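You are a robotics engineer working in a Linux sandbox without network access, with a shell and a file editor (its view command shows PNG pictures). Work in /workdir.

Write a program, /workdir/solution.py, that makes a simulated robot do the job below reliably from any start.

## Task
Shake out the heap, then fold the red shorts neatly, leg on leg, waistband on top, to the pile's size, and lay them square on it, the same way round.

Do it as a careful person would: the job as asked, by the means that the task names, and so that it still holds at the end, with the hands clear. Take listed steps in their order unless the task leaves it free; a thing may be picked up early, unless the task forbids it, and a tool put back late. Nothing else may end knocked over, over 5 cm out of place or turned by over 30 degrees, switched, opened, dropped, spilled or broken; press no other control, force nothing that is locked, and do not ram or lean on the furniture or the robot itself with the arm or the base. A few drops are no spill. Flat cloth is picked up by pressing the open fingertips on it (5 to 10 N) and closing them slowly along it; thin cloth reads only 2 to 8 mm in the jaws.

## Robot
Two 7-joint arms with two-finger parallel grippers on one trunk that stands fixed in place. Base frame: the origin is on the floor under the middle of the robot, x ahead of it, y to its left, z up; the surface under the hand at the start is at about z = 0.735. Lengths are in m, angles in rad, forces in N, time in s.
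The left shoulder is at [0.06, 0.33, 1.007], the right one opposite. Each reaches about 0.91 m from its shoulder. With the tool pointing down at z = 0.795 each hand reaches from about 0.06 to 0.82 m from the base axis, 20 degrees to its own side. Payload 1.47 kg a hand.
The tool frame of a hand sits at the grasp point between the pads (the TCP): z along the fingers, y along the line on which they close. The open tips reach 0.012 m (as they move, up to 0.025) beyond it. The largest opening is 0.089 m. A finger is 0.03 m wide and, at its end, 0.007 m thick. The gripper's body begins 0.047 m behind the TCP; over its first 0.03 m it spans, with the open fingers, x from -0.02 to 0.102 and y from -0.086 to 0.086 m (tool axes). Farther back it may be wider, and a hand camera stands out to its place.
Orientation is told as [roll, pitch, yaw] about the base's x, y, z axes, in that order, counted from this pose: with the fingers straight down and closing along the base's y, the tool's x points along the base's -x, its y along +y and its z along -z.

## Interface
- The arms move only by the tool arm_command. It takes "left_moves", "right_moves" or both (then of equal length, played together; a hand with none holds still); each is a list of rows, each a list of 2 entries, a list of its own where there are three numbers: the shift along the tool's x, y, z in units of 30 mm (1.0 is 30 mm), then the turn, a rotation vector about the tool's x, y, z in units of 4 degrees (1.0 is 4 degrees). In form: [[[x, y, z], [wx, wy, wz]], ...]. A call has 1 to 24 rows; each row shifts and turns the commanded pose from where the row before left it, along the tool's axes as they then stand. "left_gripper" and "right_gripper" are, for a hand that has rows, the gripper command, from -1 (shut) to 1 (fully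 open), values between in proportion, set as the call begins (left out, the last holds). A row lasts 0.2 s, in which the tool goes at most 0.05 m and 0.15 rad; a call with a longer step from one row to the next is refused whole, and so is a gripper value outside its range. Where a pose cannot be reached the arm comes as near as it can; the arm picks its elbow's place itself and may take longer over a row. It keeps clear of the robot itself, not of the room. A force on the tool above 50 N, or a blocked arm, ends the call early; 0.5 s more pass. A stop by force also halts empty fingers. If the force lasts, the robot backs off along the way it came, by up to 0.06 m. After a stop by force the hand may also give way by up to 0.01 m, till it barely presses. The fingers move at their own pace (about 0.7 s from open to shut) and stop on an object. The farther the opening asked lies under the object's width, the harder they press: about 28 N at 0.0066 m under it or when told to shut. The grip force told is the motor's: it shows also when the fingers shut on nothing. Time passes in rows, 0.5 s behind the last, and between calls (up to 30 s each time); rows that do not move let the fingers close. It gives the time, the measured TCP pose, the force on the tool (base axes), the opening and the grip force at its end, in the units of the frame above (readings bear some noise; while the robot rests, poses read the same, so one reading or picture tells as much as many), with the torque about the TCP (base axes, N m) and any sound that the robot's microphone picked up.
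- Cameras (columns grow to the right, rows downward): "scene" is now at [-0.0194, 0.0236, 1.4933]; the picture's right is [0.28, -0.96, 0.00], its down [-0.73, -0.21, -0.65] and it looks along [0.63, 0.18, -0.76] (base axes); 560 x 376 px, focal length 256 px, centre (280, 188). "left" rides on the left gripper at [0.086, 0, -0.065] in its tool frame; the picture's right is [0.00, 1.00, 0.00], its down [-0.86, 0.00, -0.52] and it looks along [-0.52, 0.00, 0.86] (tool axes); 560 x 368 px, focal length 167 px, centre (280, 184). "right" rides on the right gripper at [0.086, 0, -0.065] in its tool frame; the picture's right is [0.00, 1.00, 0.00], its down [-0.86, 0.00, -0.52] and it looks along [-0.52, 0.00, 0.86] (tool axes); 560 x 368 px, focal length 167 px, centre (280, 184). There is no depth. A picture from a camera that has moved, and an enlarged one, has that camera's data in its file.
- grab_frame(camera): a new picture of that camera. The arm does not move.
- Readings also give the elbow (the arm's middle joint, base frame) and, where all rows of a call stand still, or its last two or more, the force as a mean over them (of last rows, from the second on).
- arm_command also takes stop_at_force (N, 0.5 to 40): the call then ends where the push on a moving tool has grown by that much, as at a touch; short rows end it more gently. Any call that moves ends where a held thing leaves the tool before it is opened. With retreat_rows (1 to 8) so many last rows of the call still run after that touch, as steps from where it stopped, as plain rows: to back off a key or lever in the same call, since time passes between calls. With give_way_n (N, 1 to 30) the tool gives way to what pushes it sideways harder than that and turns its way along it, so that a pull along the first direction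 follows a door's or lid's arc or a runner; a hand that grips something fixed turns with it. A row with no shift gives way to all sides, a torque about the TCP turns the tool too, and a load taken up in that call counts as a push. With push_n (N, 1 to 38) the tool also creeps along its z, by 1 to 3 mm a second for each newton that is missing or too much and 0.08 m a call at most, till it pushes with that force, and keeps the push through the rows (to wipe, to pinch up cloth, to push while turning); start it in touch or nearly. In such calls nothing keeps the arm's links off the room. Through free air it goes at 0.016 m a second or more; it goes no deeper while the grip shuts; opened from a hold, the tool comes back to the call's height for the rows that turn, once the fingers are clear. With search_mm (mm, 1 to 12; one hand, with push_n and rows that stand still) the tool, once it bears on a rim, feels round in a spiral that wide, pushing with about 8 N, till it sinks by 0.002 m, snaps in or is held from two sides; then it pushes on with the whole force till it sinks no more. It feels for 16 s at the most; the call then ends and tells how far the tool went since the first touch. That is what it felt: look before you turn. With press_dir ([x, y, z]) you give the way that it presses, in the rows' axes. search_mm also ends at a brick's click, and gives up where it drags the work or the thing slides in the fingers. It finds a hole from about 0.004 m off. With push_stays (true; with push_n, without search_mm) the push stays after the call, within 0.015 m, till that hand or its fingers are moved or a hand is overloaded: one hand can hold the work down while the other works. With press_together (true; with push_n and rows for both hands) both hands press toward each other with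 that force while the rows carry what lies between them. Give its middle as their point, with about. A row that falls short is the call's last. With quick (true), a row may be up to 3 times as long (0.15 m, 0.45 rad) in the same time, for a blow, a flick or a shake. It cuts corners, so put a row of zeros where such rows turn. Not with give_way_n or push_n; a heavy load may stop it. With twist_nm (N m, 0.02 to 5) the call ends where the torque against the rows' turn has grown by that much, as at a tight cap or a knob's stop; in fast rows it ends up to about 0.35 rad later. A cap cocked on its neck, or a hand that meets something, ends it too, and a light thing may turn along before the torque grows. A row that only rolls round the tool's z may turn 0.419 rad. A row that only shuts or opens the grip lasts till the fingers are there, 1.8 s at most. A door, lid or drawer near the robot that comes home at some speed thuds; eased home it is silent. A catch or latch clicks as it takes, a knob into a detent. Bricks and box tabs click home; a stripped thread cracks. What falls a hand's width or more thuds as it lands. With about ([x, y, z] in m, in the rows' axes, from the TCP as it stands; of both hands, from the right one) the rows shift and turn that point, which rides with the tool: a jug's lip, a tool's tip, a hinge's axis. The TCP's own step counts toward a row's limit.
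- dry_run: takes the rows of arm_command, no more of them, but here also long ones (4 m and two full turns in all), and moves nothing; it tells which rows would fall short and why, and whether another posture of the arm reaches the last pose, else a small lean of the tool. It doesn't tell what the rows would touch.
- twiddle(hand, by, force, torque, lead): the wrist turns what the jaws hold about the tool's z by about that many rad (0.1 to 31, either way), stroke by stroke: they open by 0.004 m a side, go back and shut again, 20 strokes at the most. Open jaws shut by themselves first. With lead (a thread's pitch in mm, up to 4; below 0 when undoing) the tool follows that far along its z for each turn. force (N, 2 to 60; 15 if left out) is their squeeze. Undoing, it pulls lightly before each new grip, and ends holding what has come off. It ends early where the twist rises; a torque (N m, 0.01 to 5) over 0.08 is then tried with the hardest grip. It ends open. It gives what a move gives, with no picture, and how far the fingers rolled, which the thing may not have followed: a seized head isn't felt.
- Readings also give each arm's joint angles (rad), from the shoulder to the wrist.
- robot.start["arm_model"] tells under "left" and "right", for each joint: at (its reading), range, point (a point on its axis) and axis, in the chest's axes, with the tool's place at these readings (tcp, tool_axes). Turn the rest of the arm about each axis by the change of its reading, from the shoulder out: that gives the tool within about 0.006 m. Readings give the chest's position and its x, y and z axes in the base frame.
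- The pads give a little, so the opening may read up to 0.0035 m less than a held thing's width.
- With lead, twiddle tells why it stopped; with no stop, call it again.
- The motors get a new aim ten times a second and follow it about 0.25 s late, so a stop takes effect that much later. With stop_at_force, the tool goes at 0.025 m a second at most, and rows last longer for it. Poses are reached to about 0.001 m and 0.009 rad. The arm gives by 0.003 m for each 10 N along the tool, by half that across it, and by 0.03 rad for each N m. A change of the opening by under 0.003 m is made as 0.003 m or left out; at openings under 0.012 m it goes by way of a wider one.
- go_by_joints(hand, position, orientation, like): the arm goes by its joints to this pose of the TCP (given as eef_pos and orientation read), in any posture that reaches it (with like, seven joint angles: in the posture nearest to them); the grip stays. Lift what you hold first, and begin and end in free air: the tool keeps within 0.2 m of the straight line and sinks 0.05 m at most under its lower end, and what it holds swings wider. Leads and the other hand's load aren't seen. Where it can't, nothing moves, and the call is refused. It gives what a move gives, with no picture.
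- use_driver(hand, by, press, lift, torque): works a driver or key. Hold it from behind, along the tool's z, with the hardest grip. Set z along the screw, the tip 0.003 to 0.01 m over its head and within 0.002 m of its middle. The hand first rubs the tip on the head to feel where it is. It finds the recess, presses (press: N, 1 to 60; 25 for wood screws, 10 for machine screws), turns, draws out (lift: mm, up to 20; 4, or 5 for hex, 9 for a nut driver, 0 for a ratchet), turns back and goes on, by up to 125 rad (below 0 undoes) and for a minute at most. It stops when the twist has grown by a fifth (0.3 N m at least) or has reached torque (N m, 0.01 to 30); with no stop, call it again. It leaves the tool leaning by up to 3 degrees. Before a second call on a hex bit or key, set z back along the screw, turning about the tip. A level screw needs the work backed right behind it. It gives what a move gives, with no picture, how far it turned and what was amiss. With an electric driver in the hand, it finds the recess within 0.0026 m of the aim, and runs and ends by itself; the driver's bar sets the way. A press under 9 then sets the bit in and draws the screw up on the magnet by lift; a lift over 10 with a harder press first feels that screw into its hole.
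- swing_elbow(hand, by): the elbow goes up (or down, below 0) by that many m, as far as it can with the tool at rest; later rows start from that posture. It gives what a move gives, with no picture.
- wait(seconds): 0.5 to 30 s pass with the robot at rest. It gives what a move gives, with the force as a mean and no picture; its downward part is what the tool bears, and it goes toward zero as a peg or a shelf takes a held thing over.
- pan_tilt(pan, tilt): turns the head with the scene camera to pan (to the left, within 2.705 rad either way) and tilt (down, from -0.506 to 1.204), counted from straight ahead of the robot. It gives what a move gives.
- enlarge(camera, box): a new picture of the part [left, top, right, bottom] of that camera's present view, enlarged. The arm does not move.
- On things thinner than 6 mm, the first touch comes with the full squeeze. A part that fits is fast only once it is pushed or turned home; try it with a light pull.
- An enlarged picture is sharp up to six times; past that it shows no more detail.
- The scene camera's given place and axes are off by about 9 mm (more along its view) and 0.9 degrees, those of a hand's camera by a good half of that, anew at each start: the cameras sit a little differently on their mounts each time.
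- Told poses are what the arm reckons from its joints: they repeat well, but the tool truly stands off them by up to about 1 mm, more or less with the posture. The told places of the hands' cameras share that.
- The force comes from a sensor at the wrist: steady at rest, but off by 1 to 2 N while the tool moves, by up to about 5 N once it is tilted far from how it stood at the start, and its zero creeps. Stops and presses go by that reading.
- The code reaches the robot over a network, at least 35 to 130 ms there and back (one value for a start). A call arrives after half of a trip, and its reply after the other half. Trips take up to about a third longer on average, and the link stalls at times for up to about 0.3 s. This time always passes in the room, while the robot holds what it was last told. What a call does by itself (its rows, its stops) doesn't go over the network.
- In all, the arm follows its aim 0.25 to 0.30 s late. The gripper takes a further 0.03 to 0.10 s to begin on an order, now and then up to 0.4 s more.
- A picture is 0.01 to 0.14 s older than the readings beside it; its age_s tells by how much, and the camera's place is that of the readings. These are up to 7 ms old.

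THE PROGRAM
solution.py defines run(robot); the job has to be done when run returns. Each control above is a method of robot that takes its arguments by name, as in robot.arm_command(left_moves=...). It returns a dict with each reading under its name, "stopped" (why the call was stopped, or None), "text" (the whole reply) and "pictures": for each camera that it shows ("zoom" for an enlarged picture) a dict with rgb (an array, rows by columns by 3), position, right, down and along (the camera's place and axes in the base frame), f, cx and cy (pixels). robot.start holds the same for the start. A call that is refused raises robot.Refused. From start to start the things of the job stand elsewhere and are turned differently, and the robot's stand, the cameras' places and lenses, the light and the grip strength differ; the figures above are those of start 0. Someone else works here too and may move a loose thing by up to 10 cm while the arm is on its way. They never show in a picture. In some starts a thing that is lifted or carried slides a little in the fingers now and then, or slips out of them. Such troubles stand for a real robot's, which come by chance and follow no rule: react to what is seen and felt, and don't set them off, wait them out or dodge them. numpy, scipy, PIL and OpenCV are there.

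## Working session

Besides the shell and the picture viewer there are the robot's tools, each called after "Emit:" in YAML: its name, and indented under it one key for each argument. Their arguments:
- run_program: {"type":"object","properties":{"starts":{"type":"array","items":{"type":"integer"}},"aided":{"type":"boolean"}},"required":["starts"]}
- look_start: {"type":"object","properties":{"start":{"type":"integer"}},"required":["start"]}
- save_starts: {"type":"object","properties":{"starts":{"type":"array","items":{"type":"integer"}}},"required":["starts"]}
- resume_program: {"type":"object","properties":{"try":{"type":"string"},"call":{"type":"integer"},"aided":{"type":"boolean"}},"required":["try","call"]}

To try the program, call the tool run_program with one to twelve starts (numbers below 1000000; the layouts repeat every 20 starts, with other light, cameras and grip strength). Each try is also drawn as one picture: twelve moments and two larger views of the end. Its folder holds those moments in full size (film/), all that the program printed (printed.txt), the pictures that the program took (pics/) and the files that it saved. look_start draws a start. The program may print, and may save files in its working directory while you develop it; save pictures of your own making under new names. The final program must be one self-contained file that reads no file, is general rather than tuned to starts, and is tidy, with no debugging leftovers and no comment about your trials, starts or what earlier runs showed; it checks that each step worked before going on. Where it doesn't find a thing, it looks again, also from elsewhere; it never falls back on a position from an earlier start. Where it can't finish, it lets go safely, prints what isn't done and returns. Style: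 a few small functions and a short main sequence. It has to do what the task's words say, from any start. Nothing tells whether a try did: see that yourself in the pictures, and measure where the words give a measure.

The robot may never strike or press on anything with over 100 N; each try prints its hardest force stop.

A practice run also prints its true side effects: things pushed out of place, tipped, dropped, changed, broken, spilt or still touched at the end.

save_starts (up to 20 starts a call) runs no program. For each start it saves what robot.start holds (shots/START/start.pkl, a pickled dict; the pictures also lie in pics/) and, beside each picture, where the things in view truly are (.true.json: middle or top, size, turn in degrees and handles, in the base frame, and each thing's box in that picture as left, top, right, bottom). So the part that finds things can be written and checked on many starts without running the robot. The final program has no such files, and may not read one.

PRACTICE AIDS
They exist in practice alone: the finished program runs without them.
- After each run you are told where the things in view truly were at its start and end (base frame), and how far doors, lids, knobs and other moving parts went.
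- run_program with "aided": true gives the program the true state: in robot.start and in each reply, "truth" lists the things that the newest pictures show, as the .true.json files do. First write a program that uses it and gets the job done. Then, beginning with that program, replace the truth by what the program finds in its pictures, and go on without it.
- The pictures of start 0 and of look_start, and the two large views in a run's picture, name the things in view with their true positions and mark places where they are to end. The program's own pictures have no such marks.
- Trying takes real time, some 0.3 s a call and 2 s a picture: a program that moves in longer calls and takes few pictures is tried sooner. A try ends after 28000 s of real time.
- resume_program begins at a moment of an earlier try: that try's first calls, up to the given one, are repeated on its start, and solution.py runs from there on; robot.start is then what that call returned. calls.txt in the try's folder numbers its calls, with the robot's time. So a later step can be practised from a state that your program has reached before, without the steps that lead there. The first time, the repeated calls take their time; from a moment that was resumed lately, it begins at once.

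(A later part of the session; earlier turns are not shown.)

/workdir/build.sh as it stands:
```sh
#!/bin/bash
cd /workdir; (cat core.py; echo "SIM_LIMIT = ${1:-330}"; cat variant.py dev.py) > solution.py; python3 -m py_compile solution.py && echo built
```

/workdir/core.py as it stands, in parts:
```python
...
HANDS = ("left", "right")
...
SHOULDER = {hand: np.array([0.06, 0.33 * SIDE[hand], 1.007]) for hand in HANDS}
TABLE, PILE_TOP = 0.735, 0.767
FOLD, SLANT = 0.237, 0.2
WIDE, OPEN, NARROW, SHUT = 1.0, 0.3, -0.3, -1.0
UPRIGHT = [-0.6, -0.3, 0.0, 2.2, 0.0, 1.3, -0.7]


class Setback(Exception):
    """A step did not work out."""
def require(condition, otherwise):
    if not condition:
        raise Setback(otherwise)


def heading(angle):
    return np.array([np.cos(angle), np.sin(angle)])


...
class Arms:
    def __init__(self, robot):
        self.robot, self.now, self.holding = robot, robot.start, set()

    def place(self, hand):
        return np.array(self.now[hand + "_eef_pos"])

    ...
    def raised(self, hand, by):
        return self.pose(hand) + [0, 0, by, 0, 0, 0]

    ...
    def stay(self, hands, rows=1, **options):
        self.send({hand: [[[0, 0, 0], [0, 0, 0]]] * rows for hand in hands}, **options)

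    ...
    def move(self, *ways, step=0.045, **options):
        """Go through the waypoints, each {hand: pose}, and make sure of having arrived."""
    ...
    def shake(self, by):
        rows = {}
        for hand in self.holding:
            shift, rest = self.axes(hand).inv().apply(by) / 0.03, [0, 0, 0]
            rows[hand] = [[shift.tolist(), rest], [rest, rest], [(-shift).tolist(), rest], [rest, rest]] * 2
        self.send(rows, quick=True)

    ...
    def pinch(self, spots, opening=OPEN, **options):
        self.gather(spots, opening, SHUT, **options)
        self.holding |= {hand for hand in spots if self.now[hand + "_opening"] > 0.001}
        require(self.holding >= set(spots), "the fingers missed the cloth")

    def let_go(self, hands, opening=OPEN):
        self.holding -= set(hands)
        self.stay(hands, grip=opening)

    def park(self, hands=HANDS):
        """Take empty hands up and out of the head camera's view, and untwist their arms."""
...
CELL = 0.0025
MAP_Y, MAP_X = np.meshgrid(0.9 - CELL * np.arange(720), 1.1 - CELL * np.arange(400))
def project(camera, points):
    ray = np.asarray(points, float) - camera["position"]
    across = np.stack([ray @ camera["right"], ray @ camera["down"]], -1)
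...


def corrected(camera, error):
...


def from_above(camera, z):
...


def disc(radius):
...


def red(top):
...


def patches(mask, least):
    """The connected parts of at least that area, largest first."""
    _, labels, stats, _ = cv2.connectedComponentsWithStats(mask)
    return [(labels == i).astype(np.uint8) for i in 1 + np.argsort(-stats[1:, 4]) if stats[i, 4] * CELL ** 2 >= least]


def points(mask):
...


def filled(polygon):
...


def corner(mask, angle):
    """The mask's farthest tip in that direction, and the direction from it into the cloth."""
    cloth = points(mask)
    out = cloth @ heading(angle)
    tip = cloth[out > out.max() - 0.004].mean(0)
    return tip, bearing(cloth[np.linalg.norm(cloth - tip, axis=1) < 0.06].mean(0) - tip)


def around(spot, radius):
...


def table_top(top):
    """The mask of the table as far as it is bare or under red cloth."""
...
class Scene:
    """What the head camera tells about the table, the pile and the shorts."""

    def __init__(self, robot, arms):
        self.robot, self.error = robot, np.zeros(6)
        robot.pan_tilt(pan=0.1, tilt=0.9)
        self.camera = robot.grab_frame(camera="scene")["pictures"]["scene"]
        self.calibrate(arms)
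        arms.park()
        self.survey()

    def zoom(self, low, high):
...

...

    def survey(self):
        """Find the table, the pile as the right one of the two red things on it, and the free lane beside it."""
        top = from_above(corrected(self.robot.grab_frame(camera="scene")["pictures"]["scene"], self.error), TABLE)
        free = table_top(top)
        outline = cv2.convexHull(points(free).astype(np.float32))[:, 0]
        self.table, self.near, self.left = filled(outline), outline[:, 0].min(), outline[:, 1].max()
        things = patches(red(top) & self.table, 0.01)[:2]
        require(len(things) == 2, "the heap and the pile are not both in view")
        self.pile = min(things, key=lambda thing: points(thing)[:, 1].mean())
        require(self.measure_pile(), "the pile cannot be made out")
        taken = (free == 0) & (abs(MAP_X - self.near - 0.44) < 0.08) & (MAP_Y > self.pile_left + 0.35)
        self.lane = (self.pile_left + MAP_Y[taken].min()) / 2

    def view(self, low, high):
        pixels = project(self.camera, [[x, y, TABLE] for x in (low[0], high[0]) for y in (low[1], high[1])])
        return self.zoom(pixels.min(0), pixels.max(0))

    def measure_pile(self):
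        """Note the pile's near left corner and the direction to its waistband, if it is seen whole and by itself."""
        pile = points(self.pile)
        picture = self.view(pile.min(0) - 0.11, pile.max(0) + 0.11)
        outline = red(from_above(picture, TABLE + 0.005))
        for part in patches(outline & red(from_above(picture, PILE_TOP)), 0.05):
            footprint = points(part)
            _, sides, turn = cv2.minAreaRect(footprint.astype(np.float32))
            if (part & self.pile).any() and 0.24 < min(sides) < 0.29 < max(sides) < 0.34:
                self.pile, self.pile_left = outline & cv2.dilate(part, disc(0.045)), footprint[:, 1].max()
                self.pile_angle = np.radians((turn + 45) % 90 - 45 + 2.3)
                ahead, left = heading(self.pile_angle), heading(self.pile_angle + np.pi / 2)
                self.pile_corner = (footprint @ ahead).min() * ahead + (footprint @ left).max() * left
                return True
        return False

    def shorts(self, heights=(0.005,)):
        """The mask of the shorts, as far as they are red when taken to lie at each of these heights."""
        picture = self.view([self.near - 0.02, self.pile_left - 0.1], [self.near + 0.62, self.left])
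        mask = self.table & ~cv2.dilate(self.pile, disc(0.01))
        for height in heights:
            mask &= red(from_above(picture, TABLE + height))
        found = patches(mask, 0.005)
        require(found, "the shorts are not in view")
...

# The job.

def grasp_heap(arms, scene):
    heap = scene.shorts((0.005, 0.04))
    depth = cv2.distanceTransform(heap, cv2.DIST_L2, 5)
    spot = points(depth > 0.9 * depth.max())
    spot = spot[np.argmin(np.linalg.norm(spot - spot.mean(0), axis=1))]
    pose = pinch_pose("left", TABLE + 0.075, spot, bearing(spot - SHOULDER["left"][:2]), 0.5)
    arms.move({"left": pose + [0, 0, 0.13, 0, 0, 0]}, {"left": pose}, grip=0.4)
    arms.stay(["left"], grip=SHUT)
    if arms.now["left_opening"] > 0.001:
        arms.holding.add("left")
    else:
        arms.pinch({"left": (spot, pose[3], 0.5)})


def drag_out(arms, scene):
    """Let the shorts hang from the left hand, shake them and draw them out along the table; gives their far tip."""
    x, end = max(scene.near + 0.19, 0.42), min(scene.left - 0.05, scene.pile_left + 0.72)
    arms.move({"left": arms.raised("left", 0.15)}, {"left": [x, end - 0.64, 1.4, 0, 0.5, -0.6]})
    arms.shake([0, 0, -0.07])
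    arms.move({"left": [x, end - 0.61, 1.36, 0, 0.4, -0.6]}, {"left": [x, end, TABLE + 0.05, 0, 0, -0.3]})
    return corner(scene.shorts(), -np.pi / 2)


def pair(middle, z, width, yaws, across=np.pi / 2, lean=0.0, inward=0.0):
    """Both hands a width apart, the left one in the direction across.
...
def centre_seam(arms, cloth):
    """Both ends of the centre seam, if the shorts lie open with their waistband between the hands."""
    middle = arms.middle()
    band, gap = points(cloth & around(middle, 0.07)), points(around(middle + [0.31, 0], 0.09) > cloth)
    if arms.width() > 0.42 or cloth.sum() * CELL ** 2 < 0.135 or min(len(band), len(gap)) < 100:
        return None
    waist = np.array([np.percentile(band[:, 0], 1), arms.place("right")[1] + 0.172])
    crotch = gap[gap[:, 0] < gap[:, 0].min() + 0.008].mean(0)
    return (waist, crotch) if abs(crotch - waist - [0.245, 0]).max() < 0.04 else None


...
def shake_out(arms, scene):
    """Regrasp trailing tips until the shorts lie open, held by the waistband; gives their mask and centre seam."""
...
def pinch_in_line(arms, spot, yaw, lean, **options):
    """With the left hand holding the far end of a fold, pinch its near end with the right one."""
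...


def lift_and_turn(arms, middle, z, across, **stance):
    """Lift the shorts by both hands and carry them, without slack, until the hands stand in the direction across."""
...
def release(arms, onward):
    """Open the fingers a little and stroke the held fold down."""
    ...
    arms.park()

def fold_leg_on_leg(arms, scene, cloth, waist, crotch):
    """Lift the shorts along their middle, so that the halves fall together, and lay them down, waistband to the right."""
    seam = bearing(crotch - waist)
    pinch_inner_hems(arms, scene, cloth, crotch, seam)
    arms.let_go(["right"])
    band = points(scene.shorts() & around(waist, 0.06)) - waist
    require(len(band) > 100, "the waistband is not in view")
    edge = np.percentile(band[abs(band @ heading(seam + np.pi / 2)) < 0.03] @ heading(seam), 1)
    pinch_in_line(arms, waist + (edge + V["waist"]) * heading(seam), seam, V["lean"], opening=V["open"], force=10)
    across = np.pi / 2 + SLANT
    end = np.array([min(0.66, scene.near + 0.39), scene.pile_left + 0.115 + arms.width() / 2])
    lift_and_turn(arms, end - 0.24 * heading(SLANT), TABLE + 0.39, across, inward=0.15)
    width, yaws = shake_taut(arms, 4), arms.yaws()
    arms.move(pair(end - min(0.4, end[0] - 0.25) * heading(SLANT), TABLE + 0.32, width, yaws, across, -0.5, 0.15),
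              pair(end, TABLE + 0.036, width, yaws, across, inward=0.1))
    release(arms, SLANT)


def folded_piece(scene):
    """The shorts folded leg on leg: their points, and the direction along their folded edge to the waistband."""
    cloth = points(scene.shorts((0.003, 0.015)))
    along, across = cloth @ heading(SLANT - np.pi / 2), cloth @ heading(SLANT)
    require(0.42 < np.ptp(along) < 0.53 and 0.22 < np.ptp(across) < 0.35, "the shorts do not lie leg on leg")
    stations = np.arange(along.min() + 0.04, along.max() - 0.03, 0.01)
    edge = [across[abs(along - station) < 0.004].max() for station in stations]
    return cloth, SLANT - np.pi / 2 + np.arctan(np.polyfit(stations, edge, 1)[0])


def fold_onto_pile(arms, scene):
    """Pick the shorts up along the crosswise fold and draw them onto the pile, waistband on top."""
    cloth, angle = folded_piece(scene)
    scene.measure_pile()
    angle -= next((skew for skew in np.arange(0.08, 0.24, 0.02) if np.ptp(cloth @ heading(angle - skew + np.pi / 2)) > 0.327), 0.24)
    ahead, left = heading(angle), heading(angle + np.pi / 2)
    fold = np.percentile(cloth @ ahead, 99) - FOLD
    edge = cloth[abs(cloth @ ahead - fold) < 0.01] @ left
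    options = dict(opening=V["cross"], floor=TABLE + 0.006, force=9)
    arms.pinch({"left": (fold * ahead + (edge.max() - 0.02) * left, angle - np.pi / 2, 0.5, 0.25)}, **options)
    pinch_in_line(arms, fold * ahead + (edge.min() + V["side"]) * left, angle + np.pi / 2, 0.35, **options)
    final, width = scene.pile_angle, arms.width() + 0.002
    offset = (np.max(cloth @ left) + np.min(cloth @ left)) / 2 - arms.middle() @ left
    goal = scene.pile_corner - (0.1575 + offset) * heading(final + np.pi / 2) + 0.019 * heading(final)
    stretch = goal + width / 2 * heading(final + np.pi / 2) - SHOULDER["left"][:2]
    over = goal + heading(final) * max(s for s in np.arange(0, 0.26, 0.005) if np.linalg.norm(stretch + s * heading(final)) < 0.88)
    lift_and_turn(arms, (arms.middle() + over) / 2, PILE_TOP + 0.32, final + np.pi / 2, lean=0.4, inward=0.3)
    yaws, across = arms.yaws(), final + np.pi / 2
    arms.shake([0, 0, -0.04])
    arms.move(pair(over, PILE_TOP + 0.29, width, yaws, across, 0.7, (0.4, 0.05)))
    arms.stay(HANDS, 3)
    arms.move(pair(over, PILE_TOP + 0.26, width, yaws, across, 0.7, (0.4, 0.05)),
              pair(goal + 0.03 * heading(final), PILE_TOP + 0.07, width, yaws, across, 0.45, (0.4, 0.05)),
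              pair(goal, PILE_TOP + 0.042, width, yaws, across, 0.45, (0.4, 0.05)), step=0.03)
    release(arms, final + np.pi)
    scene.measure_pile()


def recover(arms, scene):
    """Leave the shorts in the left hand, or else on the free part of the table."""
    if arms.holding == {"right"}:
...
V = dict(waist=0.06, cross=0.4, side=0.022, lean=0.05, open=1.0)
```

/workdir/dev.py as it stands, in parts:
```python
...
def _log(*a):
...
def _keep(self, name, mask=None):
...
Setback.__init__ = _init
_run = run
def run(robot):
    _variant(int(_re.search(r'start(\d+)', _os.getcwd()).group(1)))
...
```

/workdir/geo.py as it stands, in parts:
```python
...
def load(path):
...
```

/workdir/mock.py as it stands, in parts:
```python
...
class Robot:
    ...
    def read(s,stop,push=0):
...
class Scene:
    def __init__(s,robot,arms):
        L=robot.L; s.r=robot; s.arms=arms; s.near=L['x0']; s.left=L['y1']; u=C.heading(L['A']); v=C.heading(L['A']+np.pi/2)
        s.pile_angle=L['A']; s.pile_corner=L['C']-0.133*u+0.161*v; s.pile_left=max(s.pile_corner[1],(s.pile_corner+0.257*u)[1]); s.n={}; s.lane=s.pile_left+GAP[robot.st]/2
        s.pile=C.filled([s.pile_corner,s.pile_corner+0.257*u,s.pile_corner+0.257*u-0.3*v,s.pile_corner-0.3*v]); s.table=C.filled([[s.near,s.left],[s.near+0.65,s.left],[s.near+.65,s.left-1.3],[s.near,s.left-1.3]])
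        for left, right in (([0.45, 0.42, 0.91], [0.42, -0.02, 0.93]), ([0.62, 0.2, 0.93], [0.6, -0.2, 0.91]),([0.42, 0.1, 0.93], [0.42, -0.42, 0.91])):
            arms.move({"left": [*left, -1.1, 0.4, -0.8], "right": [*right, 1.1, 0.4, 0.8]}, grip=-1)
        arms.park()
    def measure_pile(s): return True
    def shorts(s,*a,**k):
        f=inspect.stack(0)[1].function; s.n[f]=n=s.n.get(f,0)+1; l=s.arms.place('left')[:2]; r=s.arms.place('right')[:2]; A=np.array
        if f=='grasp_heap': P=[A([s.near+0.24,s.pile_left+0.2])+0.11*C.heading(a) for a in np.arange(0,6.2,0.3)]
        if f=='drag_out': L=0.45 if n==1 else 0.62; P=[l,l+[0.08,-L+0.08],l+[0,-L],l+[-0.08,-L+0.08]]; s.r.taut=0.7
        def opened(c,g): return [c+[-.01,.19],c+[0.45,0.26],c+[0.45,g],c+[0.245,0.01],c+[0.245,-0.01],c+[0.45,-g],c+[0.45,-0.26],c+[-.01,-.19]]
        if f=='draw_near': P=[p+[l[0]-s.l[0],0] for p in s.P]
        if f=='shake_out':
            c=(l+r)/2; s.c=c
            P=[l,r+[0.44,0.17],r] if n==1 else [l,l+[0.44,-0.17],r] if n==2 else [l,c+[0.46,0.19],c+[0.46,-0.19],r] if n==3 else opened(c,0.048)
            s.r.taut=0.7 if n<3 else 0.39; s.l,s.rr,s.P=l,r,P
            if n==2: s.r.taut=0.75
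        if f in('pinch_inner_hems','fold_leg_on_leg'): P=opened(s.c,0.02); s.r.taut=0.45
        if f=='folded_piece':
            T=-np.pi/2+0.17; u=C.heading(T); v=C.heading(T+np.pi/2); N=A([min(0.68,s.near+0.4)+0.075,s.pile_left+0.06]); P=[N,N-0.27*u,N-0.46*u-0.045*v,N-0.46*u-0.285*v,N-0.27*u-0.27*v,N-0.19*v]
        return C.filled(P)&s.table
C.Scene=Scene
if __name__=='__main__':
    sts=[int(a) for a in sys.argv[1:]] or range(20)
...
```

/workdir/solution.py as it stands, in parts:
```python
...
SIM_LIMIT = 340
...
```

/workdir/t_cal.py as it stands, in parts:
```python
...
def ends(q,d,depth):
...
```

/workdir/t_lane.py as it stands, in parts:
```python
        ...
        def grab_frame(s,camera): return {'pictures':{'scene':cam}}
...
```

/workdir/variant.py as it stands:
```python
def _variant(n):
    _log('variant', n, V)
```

```bash
cd /workdir && python3 - <<'E'
s=open('core.py').read()
def rep(a,b):
    global s
    assert s.count(a)==1,(s.count(a),a); s=s.replace(a,b)
def cut(a,b,new):
    global s
    i=s.index(a); j=s.index(b,i) if b else len(s); s=s[:i]+new+s[j:]
rep('''TABLE, PILE_TOP = 0.735, 0.767
FOLD, SLANT = 0.237, 0.2
WIDE, OPEN, NARROW, SHUT = 1.0, 0.3, -0.3, -1.0
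UPRIGHT = [-0.6, -0.3, 0.0, 2.2, 0.0, 1.3, -0.7]
''','''UPRIGHT = [-0.6, -0.3, 0.0, 2.2, 0.0, 1.3, -0.7]  # joint angles with the elbow up and the arm untwisted
WIDE, OPEN, NARROW, SHUT = 1.0, 0.3, -0.3, -1.0  # gripper commands
TABLE, PILE_TOP = 0.735, 0.767
PILE_WIDTH = 0.31
FOLD = 0.237  # from the waistband's edge to the crosswise fold
SLANT = 0.2  # how far the shorts are turned from lying crosswise, once they are leg on leg
''')
rep('''    tip = cloth[out > out.max() - 0.004].mean(0)
''','''    tip = cloth[(out > out.max() - 0.004) & (np.linalg.norm(cloth - cloth[out.argmax()], axis=1) < 0.04)].mean(0)
''')
rep('''    def __init__(self, robot, arms):
        self.robot, self.error = robot, np.zeros(6)
        robot.pan_tilt(pan=0.1, tilt=0.9)
''','''    def __init__(self, robot, arms, pan, tilt):
        self.robot, self.error, self.pile_corner, self.pile_angle = robot, np.zeros(6), None, None
        robot.pan_tilt(pan=pan, tilt=tilt)
''')
cut('    def survey(self):','# The job.','''    def survey(self):
        """Find the table, the pile as the red thing farthest to the right on it, and where the room beside it ends."""
        top = from_above(corrected(self.robot.grab_frame(camera="scene")["pictures"]["scene"], self.error), TABLE)
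        free = table_top(top)
        outline = cv2.convexHull(points(free).astype(np.float32))[:, 0]
        self.table, self.near, self.left = filled(outline), outline[:, 0].min(), outline[:, 1].max()
        things = patches(red(top) & self.table, 0.01)
        require(sum(map(area, things)) > 0.09, "the heap and the pile are not both in view")
        pile = min(things, key=lambda thing: points(thing)[:, 1].mean())
        self.pile = pile & (MAP_Y < points(pile)[:, 1].min() + 0.39)
        self.pile_left = points(self.pile)[:, 1].max()
        self.measure_pile()
        taken = (free == 0) & (abs(MAP_X - self.near - 0.44) < 0.08) & (MAP_Y > self.pile_left + 0.35)
        self.obstacle = MAP_Y[taken].min(initial=self.left)

    @property
    def lane(self):
        """The middle of the free room to the left of the pile."""
        return (self.pile_left + self.obstacle) / 2

    def view(self, low, high):
        pixels = project(self.camera, [[x, y, TABLE] for x in (low[0], high[0]) for y in (low[1], high[1])])
        return self.zoom(pixels.min(0), pixels.max(0))

    def view_pile(self):
        return self.view(points(self.pile).min(0) - 0.11, points(self.pile).max(0) + 0.11)

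    def measure_pile(self):
        """Note the pile's near left corner and the direction to its waistband, if it is seen whole and by itself."""
        picture = self.view_pile()
        outline = red(from_above(picture, TABLE + 0.005))
        for part in patches(outline & red(from_above(picture, PILE_TOP)), 0.05):
            footprint = points(part)
            _, sides, turn = cv2.minAreaRect(footprint.astype(np.float32))
            if (part & self.pile).any() and 0.24 < min(sides) < 0.285 and 0.285 < max(sides) < 0.325:
                self.pile, self.pile_left = outline & cv2.dilate(part, disc(0.045)), footprint[:, 1].max()
                self.pile_angle = np.radians((turn + 45) % 90 - 45 + 2.3)
                ahead, left = heading(self.pile_angle), heading(self.pile_angle + np.pi / 2)
                self.pile_corner = (footprint @ ahead).min() * ahead + (footprint @ left).max() * left

    def on_pile(self, ahead, right):
        """The place that far ahead and to the right of the pile's near left corner."""
        require(self.pile_corner is not None, "the pile cannot be made out")
        return self.pile_corner + ahead * heading(self.pile_angle) + right * heading(self.pile_angle - np.pi / 2)

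    def cloth(self, heights, least):
        """The masks of what is red beside the pile when taken to lie at each of these heights."""
        picture = self.view([self.near - 0.02, self.pile_left - 0.1], [self.near + 0.62, self.left])
        mask = self.table & ~cv2.dilate(self.pile, disc(0.01))
        for height in heights:
            mask &= red(from_above(picture, TABLE + height))
        return patches(mask, least)

    def shorts(self, heights=(0.005,)):
        found = self.cloth(heights, 0.005)
        require(found, "the shorts are not in view")
        return found[0]


''')
rep('''def patches(mask, least):''','''def area(mask):
    return mask.sum() * CELL ** 2


def patches(mask, least):''')
rep("cloth.sum() * CELL ** 2 < 0.135","area(cloth) < 0.135")
rep('''    heap = scene.shorts((0.005, 0.04))
    depth = cv2.distanceTransform(heap, cv2.DIST_L2, 5)
''','''    """Take the shorts in the left hand, from the table or else from the pile."""
    heaps = scene.cloth((0.005, 0.04), 0.015)
    if not heaps:
        arms.pinch({"left": (scene.on_pile(0.08, 0.08), scene.pile_angle - 0.6, 0.6)}, floor=PILE_TOP + 0.012)
        return
    depth = cv2.distanceTransform(heaps[0], cv2.DIST_L2, 5)
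''')
rep('''    return corner(scene.shorts(), -np.pi / 2)''','''    scene.measure_pile()
    return corner(scene.shorts(), -np.pi / 2)''')
rep('''    band = points(scene.shorts() & around(waist, 0.06)) - waist
    require(len(band) > 100, "the waistband is not in view")
    edge = np.percentile(band[abs(band @ heading(seam + np.pi / 2)) < 0.03] @ heading(seam), 1)
    pinch_in_line(arms, waist + (edge + V["waist"]) * heading(seam), seam, V["lean"], opening=V["open"], force=10)
''','''    band = points(scene.shorts() & around(waist, 0.06)) - waist
    band = band[abs(band @ heading(seam + np.pi / 2)) < 0.03] @ heading(seam)
    require(len(band) > 50, "the waistband is not in view")
    pinch_in_line(arms, waist + (np.percentile(band, 1) + 0.06) * heading(seam), seam, 0.05, opening=WIDE, force=10)
''')
cut('def folded_piece(scene):',None,'''def folded_piece(scene):
    """The points of the shorts lying leg on leg, and the direction to their waistband square to the next fold.

    That fold is skewed, so that the folded shorts come out as wide as the pile."""
    cloth = points(scene.shorts((0.003, 0.015)))
    along, across = cloth @ heading(SLANT - np.pi / 2), cloth @ heading(SLANT)
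    require(0.44 < np.ptp(along) < 0.52, "the shorts do not lie at full length")
    widths = [np.ptp(across[abs(along.max() - station - along) < 0.004]) for station in (0.04, 0.11, 0.24, 0.4)]
    require(np.allclose(widths, [0.188, 0.218, 0.257, 0.26], atol=0.028), "the shorts do not lie leg on leg")
    stations = np.arange(along.min() + 0.04, along.max() - 0.03, 0.01)
    edge = [across[abs(along - station) < 0.004].max() for station in stations]
    angles = SLANT - np.pi / 2 + np.arctan(np.polyfit(stations, edge, 1)[0]) - np.arange(0.08, 0.25, 0.02)
    return cloth, min(angles, key=lambda angle: abs(np.ptp(cloth @ heading(angle + np.pi / 2)) - PILE_WIDTH - 0.02))


def pinch_crosswise(arms, cloth, angle):
    """Pinch both ends of the crosswise fold; gives how far to the left of the hands' middle the shorts' middle lies."""
    ahead, left = heading(angle), heading(angle + np.pi / 2)
    fold = np.percentile(cloth @ ahead, 99) - FOLD
    edge = cloth[abs(cloth @ ahead - fold) < 0.01] @ left
    options = dict(opening=0.4, floor=TABLE + 0.006, force=10)
    arms.pinch({"left": (fold * ahead + (edge.max() - 0.022) * left, angle - np.pi / 2, 0.5, 0.2)}, **options)
    pinch_in_line(arms, fold * ahead + (edge.min() + 0.027) * left, angle + np.pi / 2, 0.15, **options)
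    return (np.max(cloth @ left) + np.min(cloth @ left)) / 2 - arms.middle() @ left


def fold_onto_pile(arms, scene):
    """Pick the shorts up along the crosswise fold, set their ends on the pile's far side and draw the fold near."""
    cloth, angle = folded_piece(scene)
    scene.measure_pile()
    offset = pinch_crosswise(arms, cloth, angle)
    goal, width = scene.on_pile(0.017, PILE_WIDTH / 2 + offset), arms.width() + 0.002
    ahead, across = heading(scene.pile_angle), scene.pile_angle + np.pi / 2
    # Where the left hand cannot reach the far side, the right one goes ahead of it.
    left = goal + width / 2 * heading(across)
    reach = max((s for s in np.arange(0, 0.26, 0.005) if np.linalg.norm(left + s * ahead - SHOULDER["left"][:2]) < 0.89), default=0)
    turn = np.clip(6 * (0.25 - reach), 0, 0.5)
    over = left + reach * ahead - width / 2 * heading(across + turn)
    lift_and_turn(arms, (arms.middle() + over) / 2, PILE_TOP + 0.32, across + turn, lean=0.4, inward=0.3)
    turned = arms.yaws()
    yaws = {hand: yaw - turn for hand, yaw in turned.items()}
    arms.shake([0, 0, -0.04])
    arms.move(pair(over, PILE_TOP + 0.29, width, turned, across + turn, 0.7, (0.4, 0.05)))
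    arms.stay(HANDS, 3)
    arms.move(pair(over, PILE_TOP + 0.26 - 0.05 * turn, width, turned, across + turn, 0.7, (0.4, 0.05)),
              pair(goal + 0.03 * ahead, PILE_TOP + 0.07, width, yaws, across, 0.45, (0.4, 0.05)),
              pair(goal, PILE_TOP + 0.042, width, yaws, across, 0.45, (0.4, 0.05)), step=0.03)
    release(arms, scene.pile_angle + np.pi)


def check_pile(scene):
    """Make sure that the shorts reach the pile's far edge, overhang it nowhere and lie smooth."""
    picture = scene.view_pile()
    top = from_above(picture, PILE_TOP + 0.013)
    found = patches(red(top) & red(from_above(picture, TABLE + 0.005)), 0.03)
    require(found, "the pile is not in view")
    outline = points(found[0]) - scene.pile_corner
    near, far = np.percentile(outline @ heading(scene.pile_angle), [0.1, 99.9])
    left, right = np.percentile(outline @ heading(scene.pile_angle - np.pi / 2), [0.1, 99.9])
    require(min(near, left) > -0.013 and right < 0.342 and 0.249 < far < 0.292, "the shorts do not lie square on the pile")
    shade = np.log(top[..., 0] + 5)
    creases = cv2.GaussianBlur(shade, (0, 0), 1.2) - cv2.GaussianBlur(shade, (0, 0), 5)
    middle = filled([scene.on_pile(*place) for place in ((0.05, 0.065), (0.19, 0.065), (0.19, 0.17), (0.05, 0.23))])
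    require(creases[middle > 0].std() < 0.019, "the shorts do not lie smooth on the pile")


def put_down(arms, scene, hands):
    """Set down on the free part of the table what these hands alone hold, and park every empty hand."""
    arms.let_go([hand for hand in HANDS if hand not in arms.holding or hand == "right" and len(arms.holding) == 2])
    arms.park([hand for hand in HANDS if hand not in arms.holding])
    for hand in arms.holding & set(hands):
        spot = [scene.near + 0.25, scene.pile_left + 0.22]
        arms.move({hand: arms.raised(hand, max(0, 1.0 - arms.place(hand)[2]))}, {hand: [*spot, 1.35, 0, 0, 0]},
                  {hand: [*spot, TABLE + 0.1, 0, 0, 0]})
        arms.let_go([hand])
        arms.park([hand])


def look_round(robot, arms):
    for pan, tilt in ((0.1, 0.9), (-0.1, 0.85), (0.3, 0.85)):
        with contextlib.suppress(Setback, robot.Refused):
            return Scene(robot, arms, pan, tilt)
    return None


def run(robot):
    arms = Arms(robot)
    scene = look_round(robot, arms)
    if scene is None:
        print("Nothing is done: the heap and the pile cannot be found.")
        return
    for attempt in range(ATTEMPTS):
        try:
            if attempt:
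                put_down(arms, scene, ["right"])
            fold_leg_on_leg(arms, scene, *shake_out(arms, scene))
            fold_onto_pile(arms, scene)
            check_pile(scene)
            return
        except (Setback, robot.Refused) as setback:
            print("Setback:", setback)
        if arms.now["t"] > PATIENCE:
            break
    with contextlib.suppress(Setback, robot.Refused):
        put_down(arms, scene, HANDS)
    arms.let_go(HANDS)
    print("Not done: the shorts do not lie neatly folded on their pile.")
''')
rep('''SLANT = 0.2  #''','''ATTEMPTS, PATIENCE = 10, 1200  # no new attempt is begun after so many, or after so many seconds
SLANT = 0.2  #''')
rep('''ATTEMPTS, PATIENCE = 10, 1200  # no new attempt is begun after so many, or after so many seconds
SLANT = 0.2  # how far the shorts are turned from lying crosswise, once they are leg on leg
''','''SLANT = 0.2  # how far the shorts are turned from lying crosswise, once they are leg on leg
ATTEMPTS, PATIENCE = 10, 1200  # no new attempt is begun after so many, or after so many seconds
''')
open('core.py','w').write(s)

m=open('mock.py').read()
m=m.replace("def __init__(s,robot,arms):\n        L=","def __init__(s,robot,arms,*a):\n        L=")
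m=m.replace("    def measure_pile(s): return True\n","    def measure_pile(s): return True\n    on_pile=C.Scene.on_pile\n    def cloth(s,*a): return [] if os.environ.get('PILE') else [C.filled([np.array([s.near+0.24,s.pile_left+0.2])+0.11*C.heading(a) for a in np.arange(0,6.2,0.3)])]\n")
m=m.replace("C.Scene=Scene\n","C.Scene=Scene; C.check_pile=lambda s:None\n")
m=m.replace("P=[N,N-0.27*u,N-0.46*u-0.045*v,N-0.46*u-0.285*v,N-0.27*u-0.27*v,N-0.19*v]","P=[N,N-0.27*u,N-0.46*u-0.035*v,N-0.46*u-0.29*v,N-0.25*u-0.26*v,N-0.11*u-0.22*v,N-0.18*v]")
open('mock.py','w').write(m)
E
python3 mock.py 2>&1 | cut -c1-330 | grep -v "^7 BAD 1[5-8]"
```

```text
0 done 237
1 done 235
2 BAD 226.8 fold_onto_pile {'err': 0.0, 'arm': 0.023, 'body': 0.097, 'low': 0.091, 'wall': 0.252, 'dq': 0.181} l[0.33, -0.03, 0.81, -1.3, 0.29, -0.11] q[0.9, 0.1, -0.0, 2.5, -0.6, 0.3, 0.2] r[0.34, -0.26, 0.81, 1.59, 0.05, -0.06] q[0.2, -0.3, 0.1, 2.9, -0.1, 0.5, -1.2]
2 BAD 228.6 fold_onto_pile/release {'err': 0.0, 'arm': 0.022, 'body': 0.098, 'low': 0.099, 'wall': 0.492, 'dq': 0.207} l[0.28, -0.04, 0.86, -1.3, 0.29, -0.11] q[1.0, -0.1, 0.0, 2.6, -0.4, 0.5, 0.2] r[0.29, -0.26, 0.86, 1.59, -0.04, -0.12] q[0.3, -0.6, 0.1, 2.9, -0.1, 0.9, -1.2]
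2 BAD 234.0 fold_onto_pile/release/park {'err': 0.0, 'arm': 0.022, 'body': 0.12, 'low': 0.162, 'wall': 0.367, 'dq': 0.158} l[0.4, 0.63, 1.02, 0.0, -0.0, 0.0] q[-0.6, -0.1, -0.1, 2.0, -0.0, 1.2, -0.7] r[0.4, -0.63, 1.02, -0.0, -0.0, -0.0] q[-0.7, -0.1, -0.0, 2.0, -0.0, 1.2, -0.7]
2 done 234
3 done 235
4 done 241
5 done 238
6 done 237
7 done 235
8 done 235
9 done 234
10 done 240
11 done 237
12 BAD 229.8 fold_onto_pile {'err': 0.006, 'arm': 0.049, 'body': 0.152, 'low': 0.076, 'wall': 0.174, 'dq': 0.144} l[0.44, -0.28, 0.81, -1.27, 0.56, -0.22] q[1.2, 0.8, -0.2, 1.5, -0.7, 0.5, 0.4] r[0.51, -0.49, 0.81, 1.85, 0.39, 0.21] q[-0.6, 0.2, 0.2, 2.4, 0.9, 0.4, -3.0]
12 BAD 231.6 fold_onto_pile/release {'err': 0.014, 'arm': 0.052, 'body': 0.11, 'low': 0.084, 'wall': 0.428, 'dq': 0.142} l[0.39, -0.3, 0.86, -1.27, 0.56, -0.22] q[1.3, 0.7, -0.1, 1.5, -0.7, 0.6, 0.4] r[0.47, -0.51, 0.86, 1.85, 0.39, 0.21] q[-0.6, -0.0, 0.1, 2.5, 0.7, 0.6, -3.0]
12 done 237
13 BAD 230.4 fold_onto_pile/release {'err': 0.008, 'arm': 0.054, 'body': 0.087, 'low': 0.084, 'wall': 0.455, 'dq': 0.156} l[0.35, -0.27, 0.86, -1.25, 0.56, -0.21] q[1.3, 0.6, -0.1, 1.7, -0.8, 0.6, 0.6] r[0.43, -0.48, 0.86, 1.89, 0.33, 0.23] q[-0.5, -0.1, -0.0, 2.6, 0.7, 0.6, -2.9]
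13 done 235
14 done 238
15 done 235
16 done 235
17 done 236
18 done 237
19 done 235
```

```bash
cd /workdir && python3 - <<'E'
s=open('core.py').read()
def rep(a,b):
    global s
    assert s.count(a)==1,(s.count(a),a); s=s.replace(a,b)
rep('''        self.robot, self.error, self.pile_corner, self.pile_angle = robot, np.zeros(6), None, None
''','''        self.robot, self.error = robot, np.zeros(6)
        self.pile_corner, self.pile_angle, self.shorts_on_pile = None, None, False
''')
rep('''    """Take the shorts in the left hand, from the table or else from the pile."""
    heaps = scene.cloth((0.005, 0.04), 0.015)
    if not heaps:
''','''    """Take the shorts in the left hand, from the table or from the pile."""
    heaps = scene.cloth((0.005, 0.04), 0.015)
    if scene.shorts_on_pile or not heaps:
        scene.shorts_on_pile = False
''')
rep('''    release(arms, scene.pile_angle + np.pi)
''','''    scene.shorts_on_pile = True
    release(arms, scene.pile_angle + np.pi)
''')
open('core.py','w').write(s)
d=open('dev.py').read()
d=d.replace('''_run = run
''','''_check0 = check_pile
def check_pile(scene):
    try: _check0(scene); _log('CHECK OK')
    finally: _keep(scene, 'pile')
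    if _S.get('force'):
        global SIM_LIMIT
        _S['force'] = 0; SIM_LIMIT = _S['t'] + 38; raise Setback('forced')
_run = run
''')
open('dev.py','w').write(d)
open('variant.py','w').write('''def _variant(n):
    _S['force'] = n in (30, 22, 37)
    _log('variant', n)
''')
m=open('mock.py').read()
m=m.replace("L=robot.L; s.r=robot;","L=robot.L; s.shorts_on_pile=False; s.r=robot;")
open('mock.py','w').write(m)
E
PILE=1 python3 mock.py 2>&1 | cut -c1-330 | grep -v "^7 BAD 1[5-8]" | grep -v "fold_onto" | tr '\n' ';'; python3 - <<'E'
import glob,pickle,numpy as np,cv2,sys
sys.path.insert(0,'/workdir'); import core as C
for f in sorted(glob.glob('/workdir/runs/01[34]*/look01_pile.pkl')):
    d=pickle.load(open(f,'rb')); g=pickle.load(open(f.replace('01_pile','02_grasp_heap'),'rb'))
    pile=np.unpackbits(d['scene']['pile'])[:400*720].reshape(400,720); heap=np.unpackbits(g['mask'])[:400*720].reshape(400,720)
    part=C.patches(C.red(C.from_above(d['cam'],C.TABLE+0.005))&C.red(C.from_above(d['cam'],C.PILE_TOP)),0.05)
    print(f[14:26],round(C.area(pile),3),round(C.area(heap),3),round(np.ptp(C.points(pile)[:,1]),3),[np.round(sorted(cv2.minAreaRect(C.points(p).astype(np.float32))[1]),3) for p in part])
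E
```

```text
0 done 240;1 done 239;2 done 238;3 done 240;4 done 245;5 done 242;6 done 241;7 done 239;8 done 239;9 done 238;10 done 245;11 done 241;12 done 241;13 done 239;14 done 242;15 done 239;16 done 239;17 done 240;18 done 242;19 done 239;013_start1/l 0.079 0.038 0.325 [array([0.257, 0.301])]
013_start10/ 0.08 0.036 0.38 [array([0.257, 0.302])]
013_start11/ 0.079 0.037 0.357 [array([0.255, 0.305])]
013_start12/ 0.08 0.037 0.365 [array([0.259, 0.296])]
013_start13/ 0.08 0.038 0.365 [array([0.26 , 0.297])]
013_start14/ 0.079 0.037 0.317 [array([0.255, 0.297])]
013_start16/ 0.079 0.036 0.367 [array([0.257, 0.305])]
013_start17/ 0.08 0.038 0.353 [array([0.258, 0.301])]
013_start2/l 0.078 0.038 0.317 [array([0.258, 0.305])]
013_start3/l 0.079 0.038 0.358 [array([0.258, 0.306])]
013_start6/l 0.079 0.039 0.353 [array([0.257, 0.301])]
013_start7/l 0.079 0.036 0.342 [array([0.258, 0.302])]
014_start0/l 0.081 0.038 0.34 [array([0.259, 0.302])]
014_start1/l 0.079 0.038 0.325 [array([0.256, 0.302])]
014_start12/ 0.079 0.037 0.365 [array([0.258, 0.296])]
014_start13/ 0.079 0.038 0.365 [array([0.26 , 0.297])]
014_start15/ 0.08 0.038 0.342 [array([0.259, 0.305])]
014_start18/ 0.079 0.037 0.322 [array([0.256, 0.299])]
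014_start19/ 0.079 0.038 0.315 [array([0.258, 0.3  ])]
014_start4/l 0.08 0.036 0.345 [array([0.256, 0.303])]
014_start5/l 0.079 0.037 0.328 [array([0.255, 0.301])]
014_start7/l 0.079 0.036 0.342 [array([0.257, 0.302])]
014_start8/l 0.079 0.035 0.358 [array([0.258, 0.303])]
014_start9/l 0.078 0.036 0.322 [array([0.255, 0.302])]
```

```bash
cd /workdir && cp core.py core_015.py; ./build.sh 430
```

```text
built
```

Emit:
run_program:
  starts: [24,30,31,22,27,35,23,26,34,36,37,29]
  aided: true

```text
start 24: the program ran to its end; ended at 283 s after 127 calls; force stops 0; side effects: none; picture: runs/015_start24/film.png
truly, at the start (base frame, m): red football shorts middle [0.531, 0.019, 0.768], its own corners (two of the hem, then the upper outer ends) [[0.48, 0.029, 0.736], [0.485, -0.089, 0.736], [0.594, -0.103, 0.739], [0.621, 0.046, 0.738]], the middle of its top edge [0.55, -0.058, 0.736], 18% lying open; folded red shorts middle [0.609, -0.428, 0.759], turned -99.0 degrees; folded red shorts middle [0.605, -0.419, 0.743], turned -102.0 degrees
truly, at the end (base frame, m): red football shorts middle [0.592, -0.411, 0.781], its own corners (two of the hem, then the upper outer ends) [[0.644, -0.594, 0.77], [0.659, -0.563, 0.78], [0.716, -0.451, 0.768], [0.711, -0.461, 0.792]], the middle of its top edge [0.727, -0.291, 0.79], 28% lying open; folded red shorts middle [0.609, -0.428, 0.759], turned -99.0 degrees; folded red shorts middle [0.605, -0.419, 0.743], turned -102.0 degrees
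truly, parts that move: light switch rocker turns from -7 (shut) to 7 (open) degrees: 7 at the start, 7 to 7 on the way, 7 at the end
returned at 282.7

start 30: the program ran to its end; ended at 295 s after 139 calls; force stops 0; side effects: shorts is still touched; picture: runs/015_start30/film.png
truly, at the start (base frame, m): red football shorts middle [0.581, 0.019, 0.768], its own corners (two of the hem, then the upper outer ends) [[0.53, 0.029, 0.736], [0.535, -0.089, 0.736], [0.644, -0.103, 0.739], [0.671, 0.047, 0.738]], the middle of its top edge [0.6, -0.058, 0.736], 18% lying open; folded red shorts middle [0.664, -0.326, 0.759], turned -97.0 degrees
truly, at the end (base frame, m): red football shorts middle [0.563, -0.158, 1.132], its own corners (two of the hem, then the upper outer ends) [[0.528, -0.148, 1.38], [0.547, -0.14, 1.392], [0.526, -0.084, 0.965], [0.493, -0.116, 0.928]], the middle of its top edge [0.587, -0.144, 0.881], 8% lying open
truly, parts that move: light switch rocker turns from -7 (shut) to 7 (open) degrees: 7 at the start, 7 to 7 on the way, 7 at the end
Setback: forced
time limit

start 31: the program ran to its end; ended at 352 s after 163 calls; force stops 0; side effects: none; picture: runs/015_start31/film.png
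truly, at the start (base frame, m): red football shorts middle [0.531, 0.119, 0.768], its own corners (two of the hem, then the upper outer ends) [[0.48, 0.129, 0.736], [0.485, 0.011, 0.736], [0.594, -0.003, 0.739], [0.621, 0.146, 0.738]], the middle of its top edge [0.55, 0.042, 0.736], 18% lying open; folded red shorts middle [0.62, -0.32, 0.759], turned -111.0 degrees; folded red shorts middle [0.626, -0.306, 0.743], turned -114.0 degrees
truly, at the end (base frame, m): red football shorts middle [0.613, -0.308, 0.78], its own corners (two of the hem, then the upper outer ends) [[0.614, -0.496, 0.77], [0.648, -0.481, 0.773], [0.732, -0.396, 0.772], [0.707, -0.364, 0.802]], the middle of its top edge [0.769, -0.206, 0.773], 30% lying open
truly, parts that move: light switch rocker turns from -7 (shut) to 7 (open) degrees: 7 at the start, 7 to 7 on the way, 7 at the end
returned at 351.4

start 22: the program ran to its end; ended at 344 s after 160 calls; force stops 0; side effects: shorts is still touched; picture: runs/015_start22/film.png
truly, at the start (base frame, m): red football shorts middle [0.481, 0.219, 0.768], its own corners (two of the hem, then the upper outer ends) [[0.43, 0.229, 0.736], [0.435, 0.111, 0.736], [0.544, 0.097, 0.739], [0.571, 0.246, 0.738]], the middle of its top edge [0.5, 0.142, 0.736], 18% lying open; folded red shorts middle [0.451, -0.158, 0.759], turned -86.0 degrees; folded red shorts middle [0.444, -0.158, 0.743], turned -88.0 degrees
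truly, at the end (base frame, m): red football shorts middle [0.44, 0.048, 1.17], its own corners (two of the hem, then the upper outer ends) [[0.449, 0.056, 1.385], [0.481, 0.028, 1.356], [0.451, 0.162, 1.049], [0.403, 0.102, 0.991]], the middle of its top edge [0.412, 0.035, 0.944], 10% lying open
truly, parts that move: light switch rocker turns from -7 (shut) to 7 (open) degrees: 7 at the start, 7 to 7 on the way, 7 at the end
Setback: forced
time limit

start 27: the program ran to its end; ended at 346 s after 154 calls; force stops 0; side effects: none; picture: runs/015_start27/film.png
truly, at the start (base frame, m): red football shorts middle [0.431, 0.019, 0.768], its own corners (two of the hem, then the upper outer ends) [[0.38, 0.029, 0.736], [0.385, -0.089, 0.736], [0.494, -0.103, 0.739], [0.521, 0.046, 0.738]], the middle of its top edge [0.45, -0.058, 0.736], 18% lying open; folded red shorts middle [0.463, -0.397, 0.759], turned -99.0 degrees; folded red shorts middle [0.458, -0.388, 0.743], turned -101.0 degrees
truly, at the end (base frame, m): red football shorts middle [0.455, -0.377, 0.777], its own corners (two of the hem, then the upper outer ends) [[0.522, -0.547, 0.779], [0.488, -0.538, 0.769], [0.569, -0.42, 0.8], [0.579, -0.443, 0.775]], the middle of its top edge [0.61, -0.271, 0.771], 30% lying open; folded red shorts middle [0.463, -0.397, 0.759], turned -99.0 degrees; folded red shorts middle [0.458, -0.388, 0.743], turned -101.0 degrees
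truly, parts that move: light switch rocker turns from -7 (shut) to 7 (open) degrees: 7 at the start, 7 to 7 on the way, 7 at the end
returned at 345.3

start 35: the program ran to its end; ended at 401 s after 176 calls; force stops 0; side effects: none; picture: runs/015_start35/film.png
truly, at the start (base frame, m): red football shorts middle [0.529, 0.051, 0.768], its own corners (two of the hem, then the upper outer ends) [[0.58, 0.042, 0.736], [0.575, 0.159, 0.736], [0.466, 0.173, 0.739], [0.439, 0.024, 0.738]], the middle of its top edge [0.51, 0.128, 0.736], 18% lying open; folded red shorts middle [0.621, -0.307, 0.759], turned -99.0 degrees; folded red shorts middle [0.617, -0.299, 0.743], turned -102.0 degrees
truly, at the end (base frame, m): red football shorts middle [0.617, -0.294, 0.78], its own corners (two of the hem, then the upper outer ends) [[0.614, -0.456, 0.769], [0.666, -0.467, 0.763], [0.76, -0.348, 0.778], [0.729, -0.337, 0.805]], the middle of its top edge [0.762, -0.166, 0.784], 31% lying open
truly, parts that move: light switch rocker turns from -7 (shut) to 7 (open) degrees: 7 at the start, 7 to 7 on the way, 7 at the end
Setback: the cloth slipped from the fingers
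returned at 400.8

start 23: the program ran to its end; ended at 280 s after 126 calls; force stops 0; side effects: none; picture: runs/015_start23/film.png
truly, at the start (base frame, m): red football shorts middle [0.529, 0.051, 0.768], its own corners (two of the hem, then the upper outer ends) [[0.58, 0.042, 0.736], [0.575, 0.159, 0.736], [0.466, 0.173, 0.739], [0.439, 0.024, 0.738]], the middle of its top edge [0.51, 0.128, 0.736], 18% lying open; folded red shorts middle [0.543, -0.326, 0.759], turned -110.0 degrees; folded red shorts middle [0.548, -0.313, 0.743], turned -113.0 degrees
truly, at the end (base frame, m): red football shorts middle [0.545, -0.31, 0.778], its own corners (two of the hem, then the upper outer ends) [[0.546, -0.475, 0.769], [0.568, -0.483, 0.77], [0.675, -0.399, 0.783], [0.658, -0.365, 0.791]], the middle of its top edge [0.711, -0.213, 0.775], 31% lying open; folded red shorts middle [0.543, -0.326, 0.759], turned -110.0 degrees; folded red shorts middle [0.548, -0.313, 0.743], turned -113.0 degrees
truly, parts that move: light switch rocker turns from -7 (shut) to 7 (open) degrees: 7 at the start, 7 to 7 on the way, 7 at the end
returned at 279.9

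start 26: the program ran to its end; ended at 436 s after 206 calls; force stops 0; side effects: shorts is still touched; picture: runs/015_start26/film.png
truly, at the start (base frame, m): red football shorts middle [0.581, 0.219, 0.768], its own corners (two of the hem, then the upper outer ends) [[0.53, 0.229, 0.736], [0.535, 0.111, 0.736], [0.644, 0.097, 0.739], [0.671, 0.247, 0.738]], the middle of its top edge [0.6, 0.142, 0.736], 18% lying open; folded red shorts middle [0.581, -0.174, 0.759], turned -74.0 degrees; folded red shorts middle [0.572, -0.167, 0.743], turned -76.0 degrees
truly, at the end (base frame, m): red football shorts middle [0.587, 0.27, 0.744], its own corners (two of the hem, then the upper outer ends) [[0.414, 0.471, 0.748], [0.416, 0.483, 0.737], [0.582, 0.053, 0.736], [0.596, 0.061, 0.772]], the middle of its top edge [0.759, 0.111, 0.738], 46% lying open; towel middle [0.847, 0.618, 0.753], its own corners [[0.885, 0.657, 0.736], [0.928, 0.549, 0.736], [0.867, 0.504, 0.736], [0.773, 0.679, 0.736]], 30% lying open; folded red shorts middle [0.572, -0.167, 0.743], turned -76.0 degrees
truly, parts that move: light switch rocker turns from -7 (shut) to 7 (open) degrees: 7 at the start, 7 to 7 on the way, 7 at the end
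Setback: the shorts do not lie leg on leg
time limit

start 34: the program ran to its end; ended at 262 s after 126 calls; force stops 0; side effects: none; picture: runs/015_start34/film.png
truly, at the start (base frame, m): red football shorts middle [0.529, 0.051, 0.768], its own corners (two of the hem, then the upper outer ends) [[0.58, 0.042, 0.736], [0.575, 0.159, 0.736], [0.466, 0.173, 0.739], [0.439, 0.024, 0.738]], the middle of its top edge [0.51, 0.128, 0.736], 18% lying open; folded red shorts middle [0.626, -0.384, 0.759], turned -88.0 degrees; folded red shorts middle [0.619, -0.385, 0.743], turned -90.0 degrees
truly, at the end (base frame, m): red football shorts middle [0.617, -0.365, 0.779], its own corners (two of the hem, then the upper outer ends) [[0.701, -0.478, 0.771], [0.69, -0.526, 0.769], [0.765, -0.415, 0.763], [0.736, -0.388, 0.794]], the middle of its top edge [0.739, -0.219, 0.771], 30% lying open; folded red shorts middle [0.626, -0.384, 0.759], turned -88.0 degrees; folded red shorts middle [0.619, -0.385, 0.743], turned -90.0 degrees
returned at 262.2

start 36: the program ran to its end; ended at 266 s after 127 calls; force stops 0; side effects: none; picture: runs/015_start36/film.png
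truly, at the start (base frame, m): red football shorts middle [0.529, 0.151, 0.768], its own corners (two of the hem, then the upper outer ends) [[0.58, 0.142, 0.736], [0.575, 0.259, 0.736], [0.466, 0.273, 0.739], [0.439, 0.124, 0.738]], the middle of its top edge [0.51, 0.228, 0.736], 18% lying open; folded red shorts middle [0.552, -0.176, 0.759], turned -92.0 degrees; folded red shorts middle [0.544, -0.174, 0.743], turned -95.0 degrees
truly, at the end (base frame, m): red football shorts middle [0.54, -0.163, 0.779], its own corners (two of the hem, then the upper outer ends) [[0.557, -0.292, 0.769], [0.624, -0.319, 0.745], [0.677, -0.226, 0.785], [0.671, -0.18, 0.791]], the middle of its top edge [0.672, -0.035, 0.768], 31% lying open
truly, parts that move: light switch rocker turns from -7 (shut) to 7 (open) degrees: 7 at the start, 7 to 7 on the way, 7 at the end
returned at 266.3

start 37: the program ran to its end; ended at 430 s after 190 calls; force stops 0; side effects: shorts is still touched; picture: runs/015_start37/film.png
truly, at the start (base frame, m): red football shorts middle [0.581, 0.169, 0.768], its own corners (two of the hem, then the upper outer ends) [[0.53, 0.179, 0.736], [0.535, 0.061, 0.736], [0.644, 0.047, 0.739], [0.671, 0.197, 0.738]], the middle of its top edge [0.6, 0.092, 0.736], 18% lying open; folded red shorts middle [0.63, -0.277, 0.759], turned -74.0 degrees
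truly, at the end (base frame, m): red football shorts middle [0.554, -0.035, 1.145], its own corners (two of the hem, then the upper outer ends) [[0.521, -0.015, 1.395], [0.509, -0.023, 1.382], [0.665, 0.014, 0.989], [0.613, 0.065, 0.984]], the middle of its top edge [0.578, -0.079, 0.895], 10% lying open
truly, parts that move: light switch rocker turns from -7 (shut) to 7 (open) degrees: 7 at the start, 7 to 7 on the way, 7 at the end
Setback: forced
time limit

start 29: the program ran to its end; ended at 275 s after 128 calls; force stops 0; side effects: none; picture: runs/015_start29/film.png
truly, at the start (base frame, m): red football shorts middle [0.529, 0.151, 0.768], its own corners (two of the hem, then the upper outer ends) [[0.58, 0.141, 0.736], [0.575, 0.259, 0.736], [0.466, 0.273, 0.739], [0.439, 0.124, 0.738]], the middle of its top edge [0.51, 0.228, 0.736], 18% lying open; folded red shorts middle [0.498, -0.283, 0.759], turned -92.0 degrees; folded red shorts middle [0.489, -0.282, 0.743], turned -94.0 degrees
truly, at the end (base frame, m): red football shorts middle [0.484, -0.27, 0.778], its own corners (two of the hem, then the upper outer ends) [[0.513, -0.411, 0.768], [0.561, -0.439, 0.761], [0.627, -0.312, 0.771], [0.602, -0.297, 0.804]], the middle of its top edge [0.606, -0.127, 0.776], 30% lying open
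truly, parts that move: light switch rocker turns from -7 (shut) to 7 (open) degrees: 7 at the start, 7 to 7 on the way, 7 at the end
returned at 275.0
```

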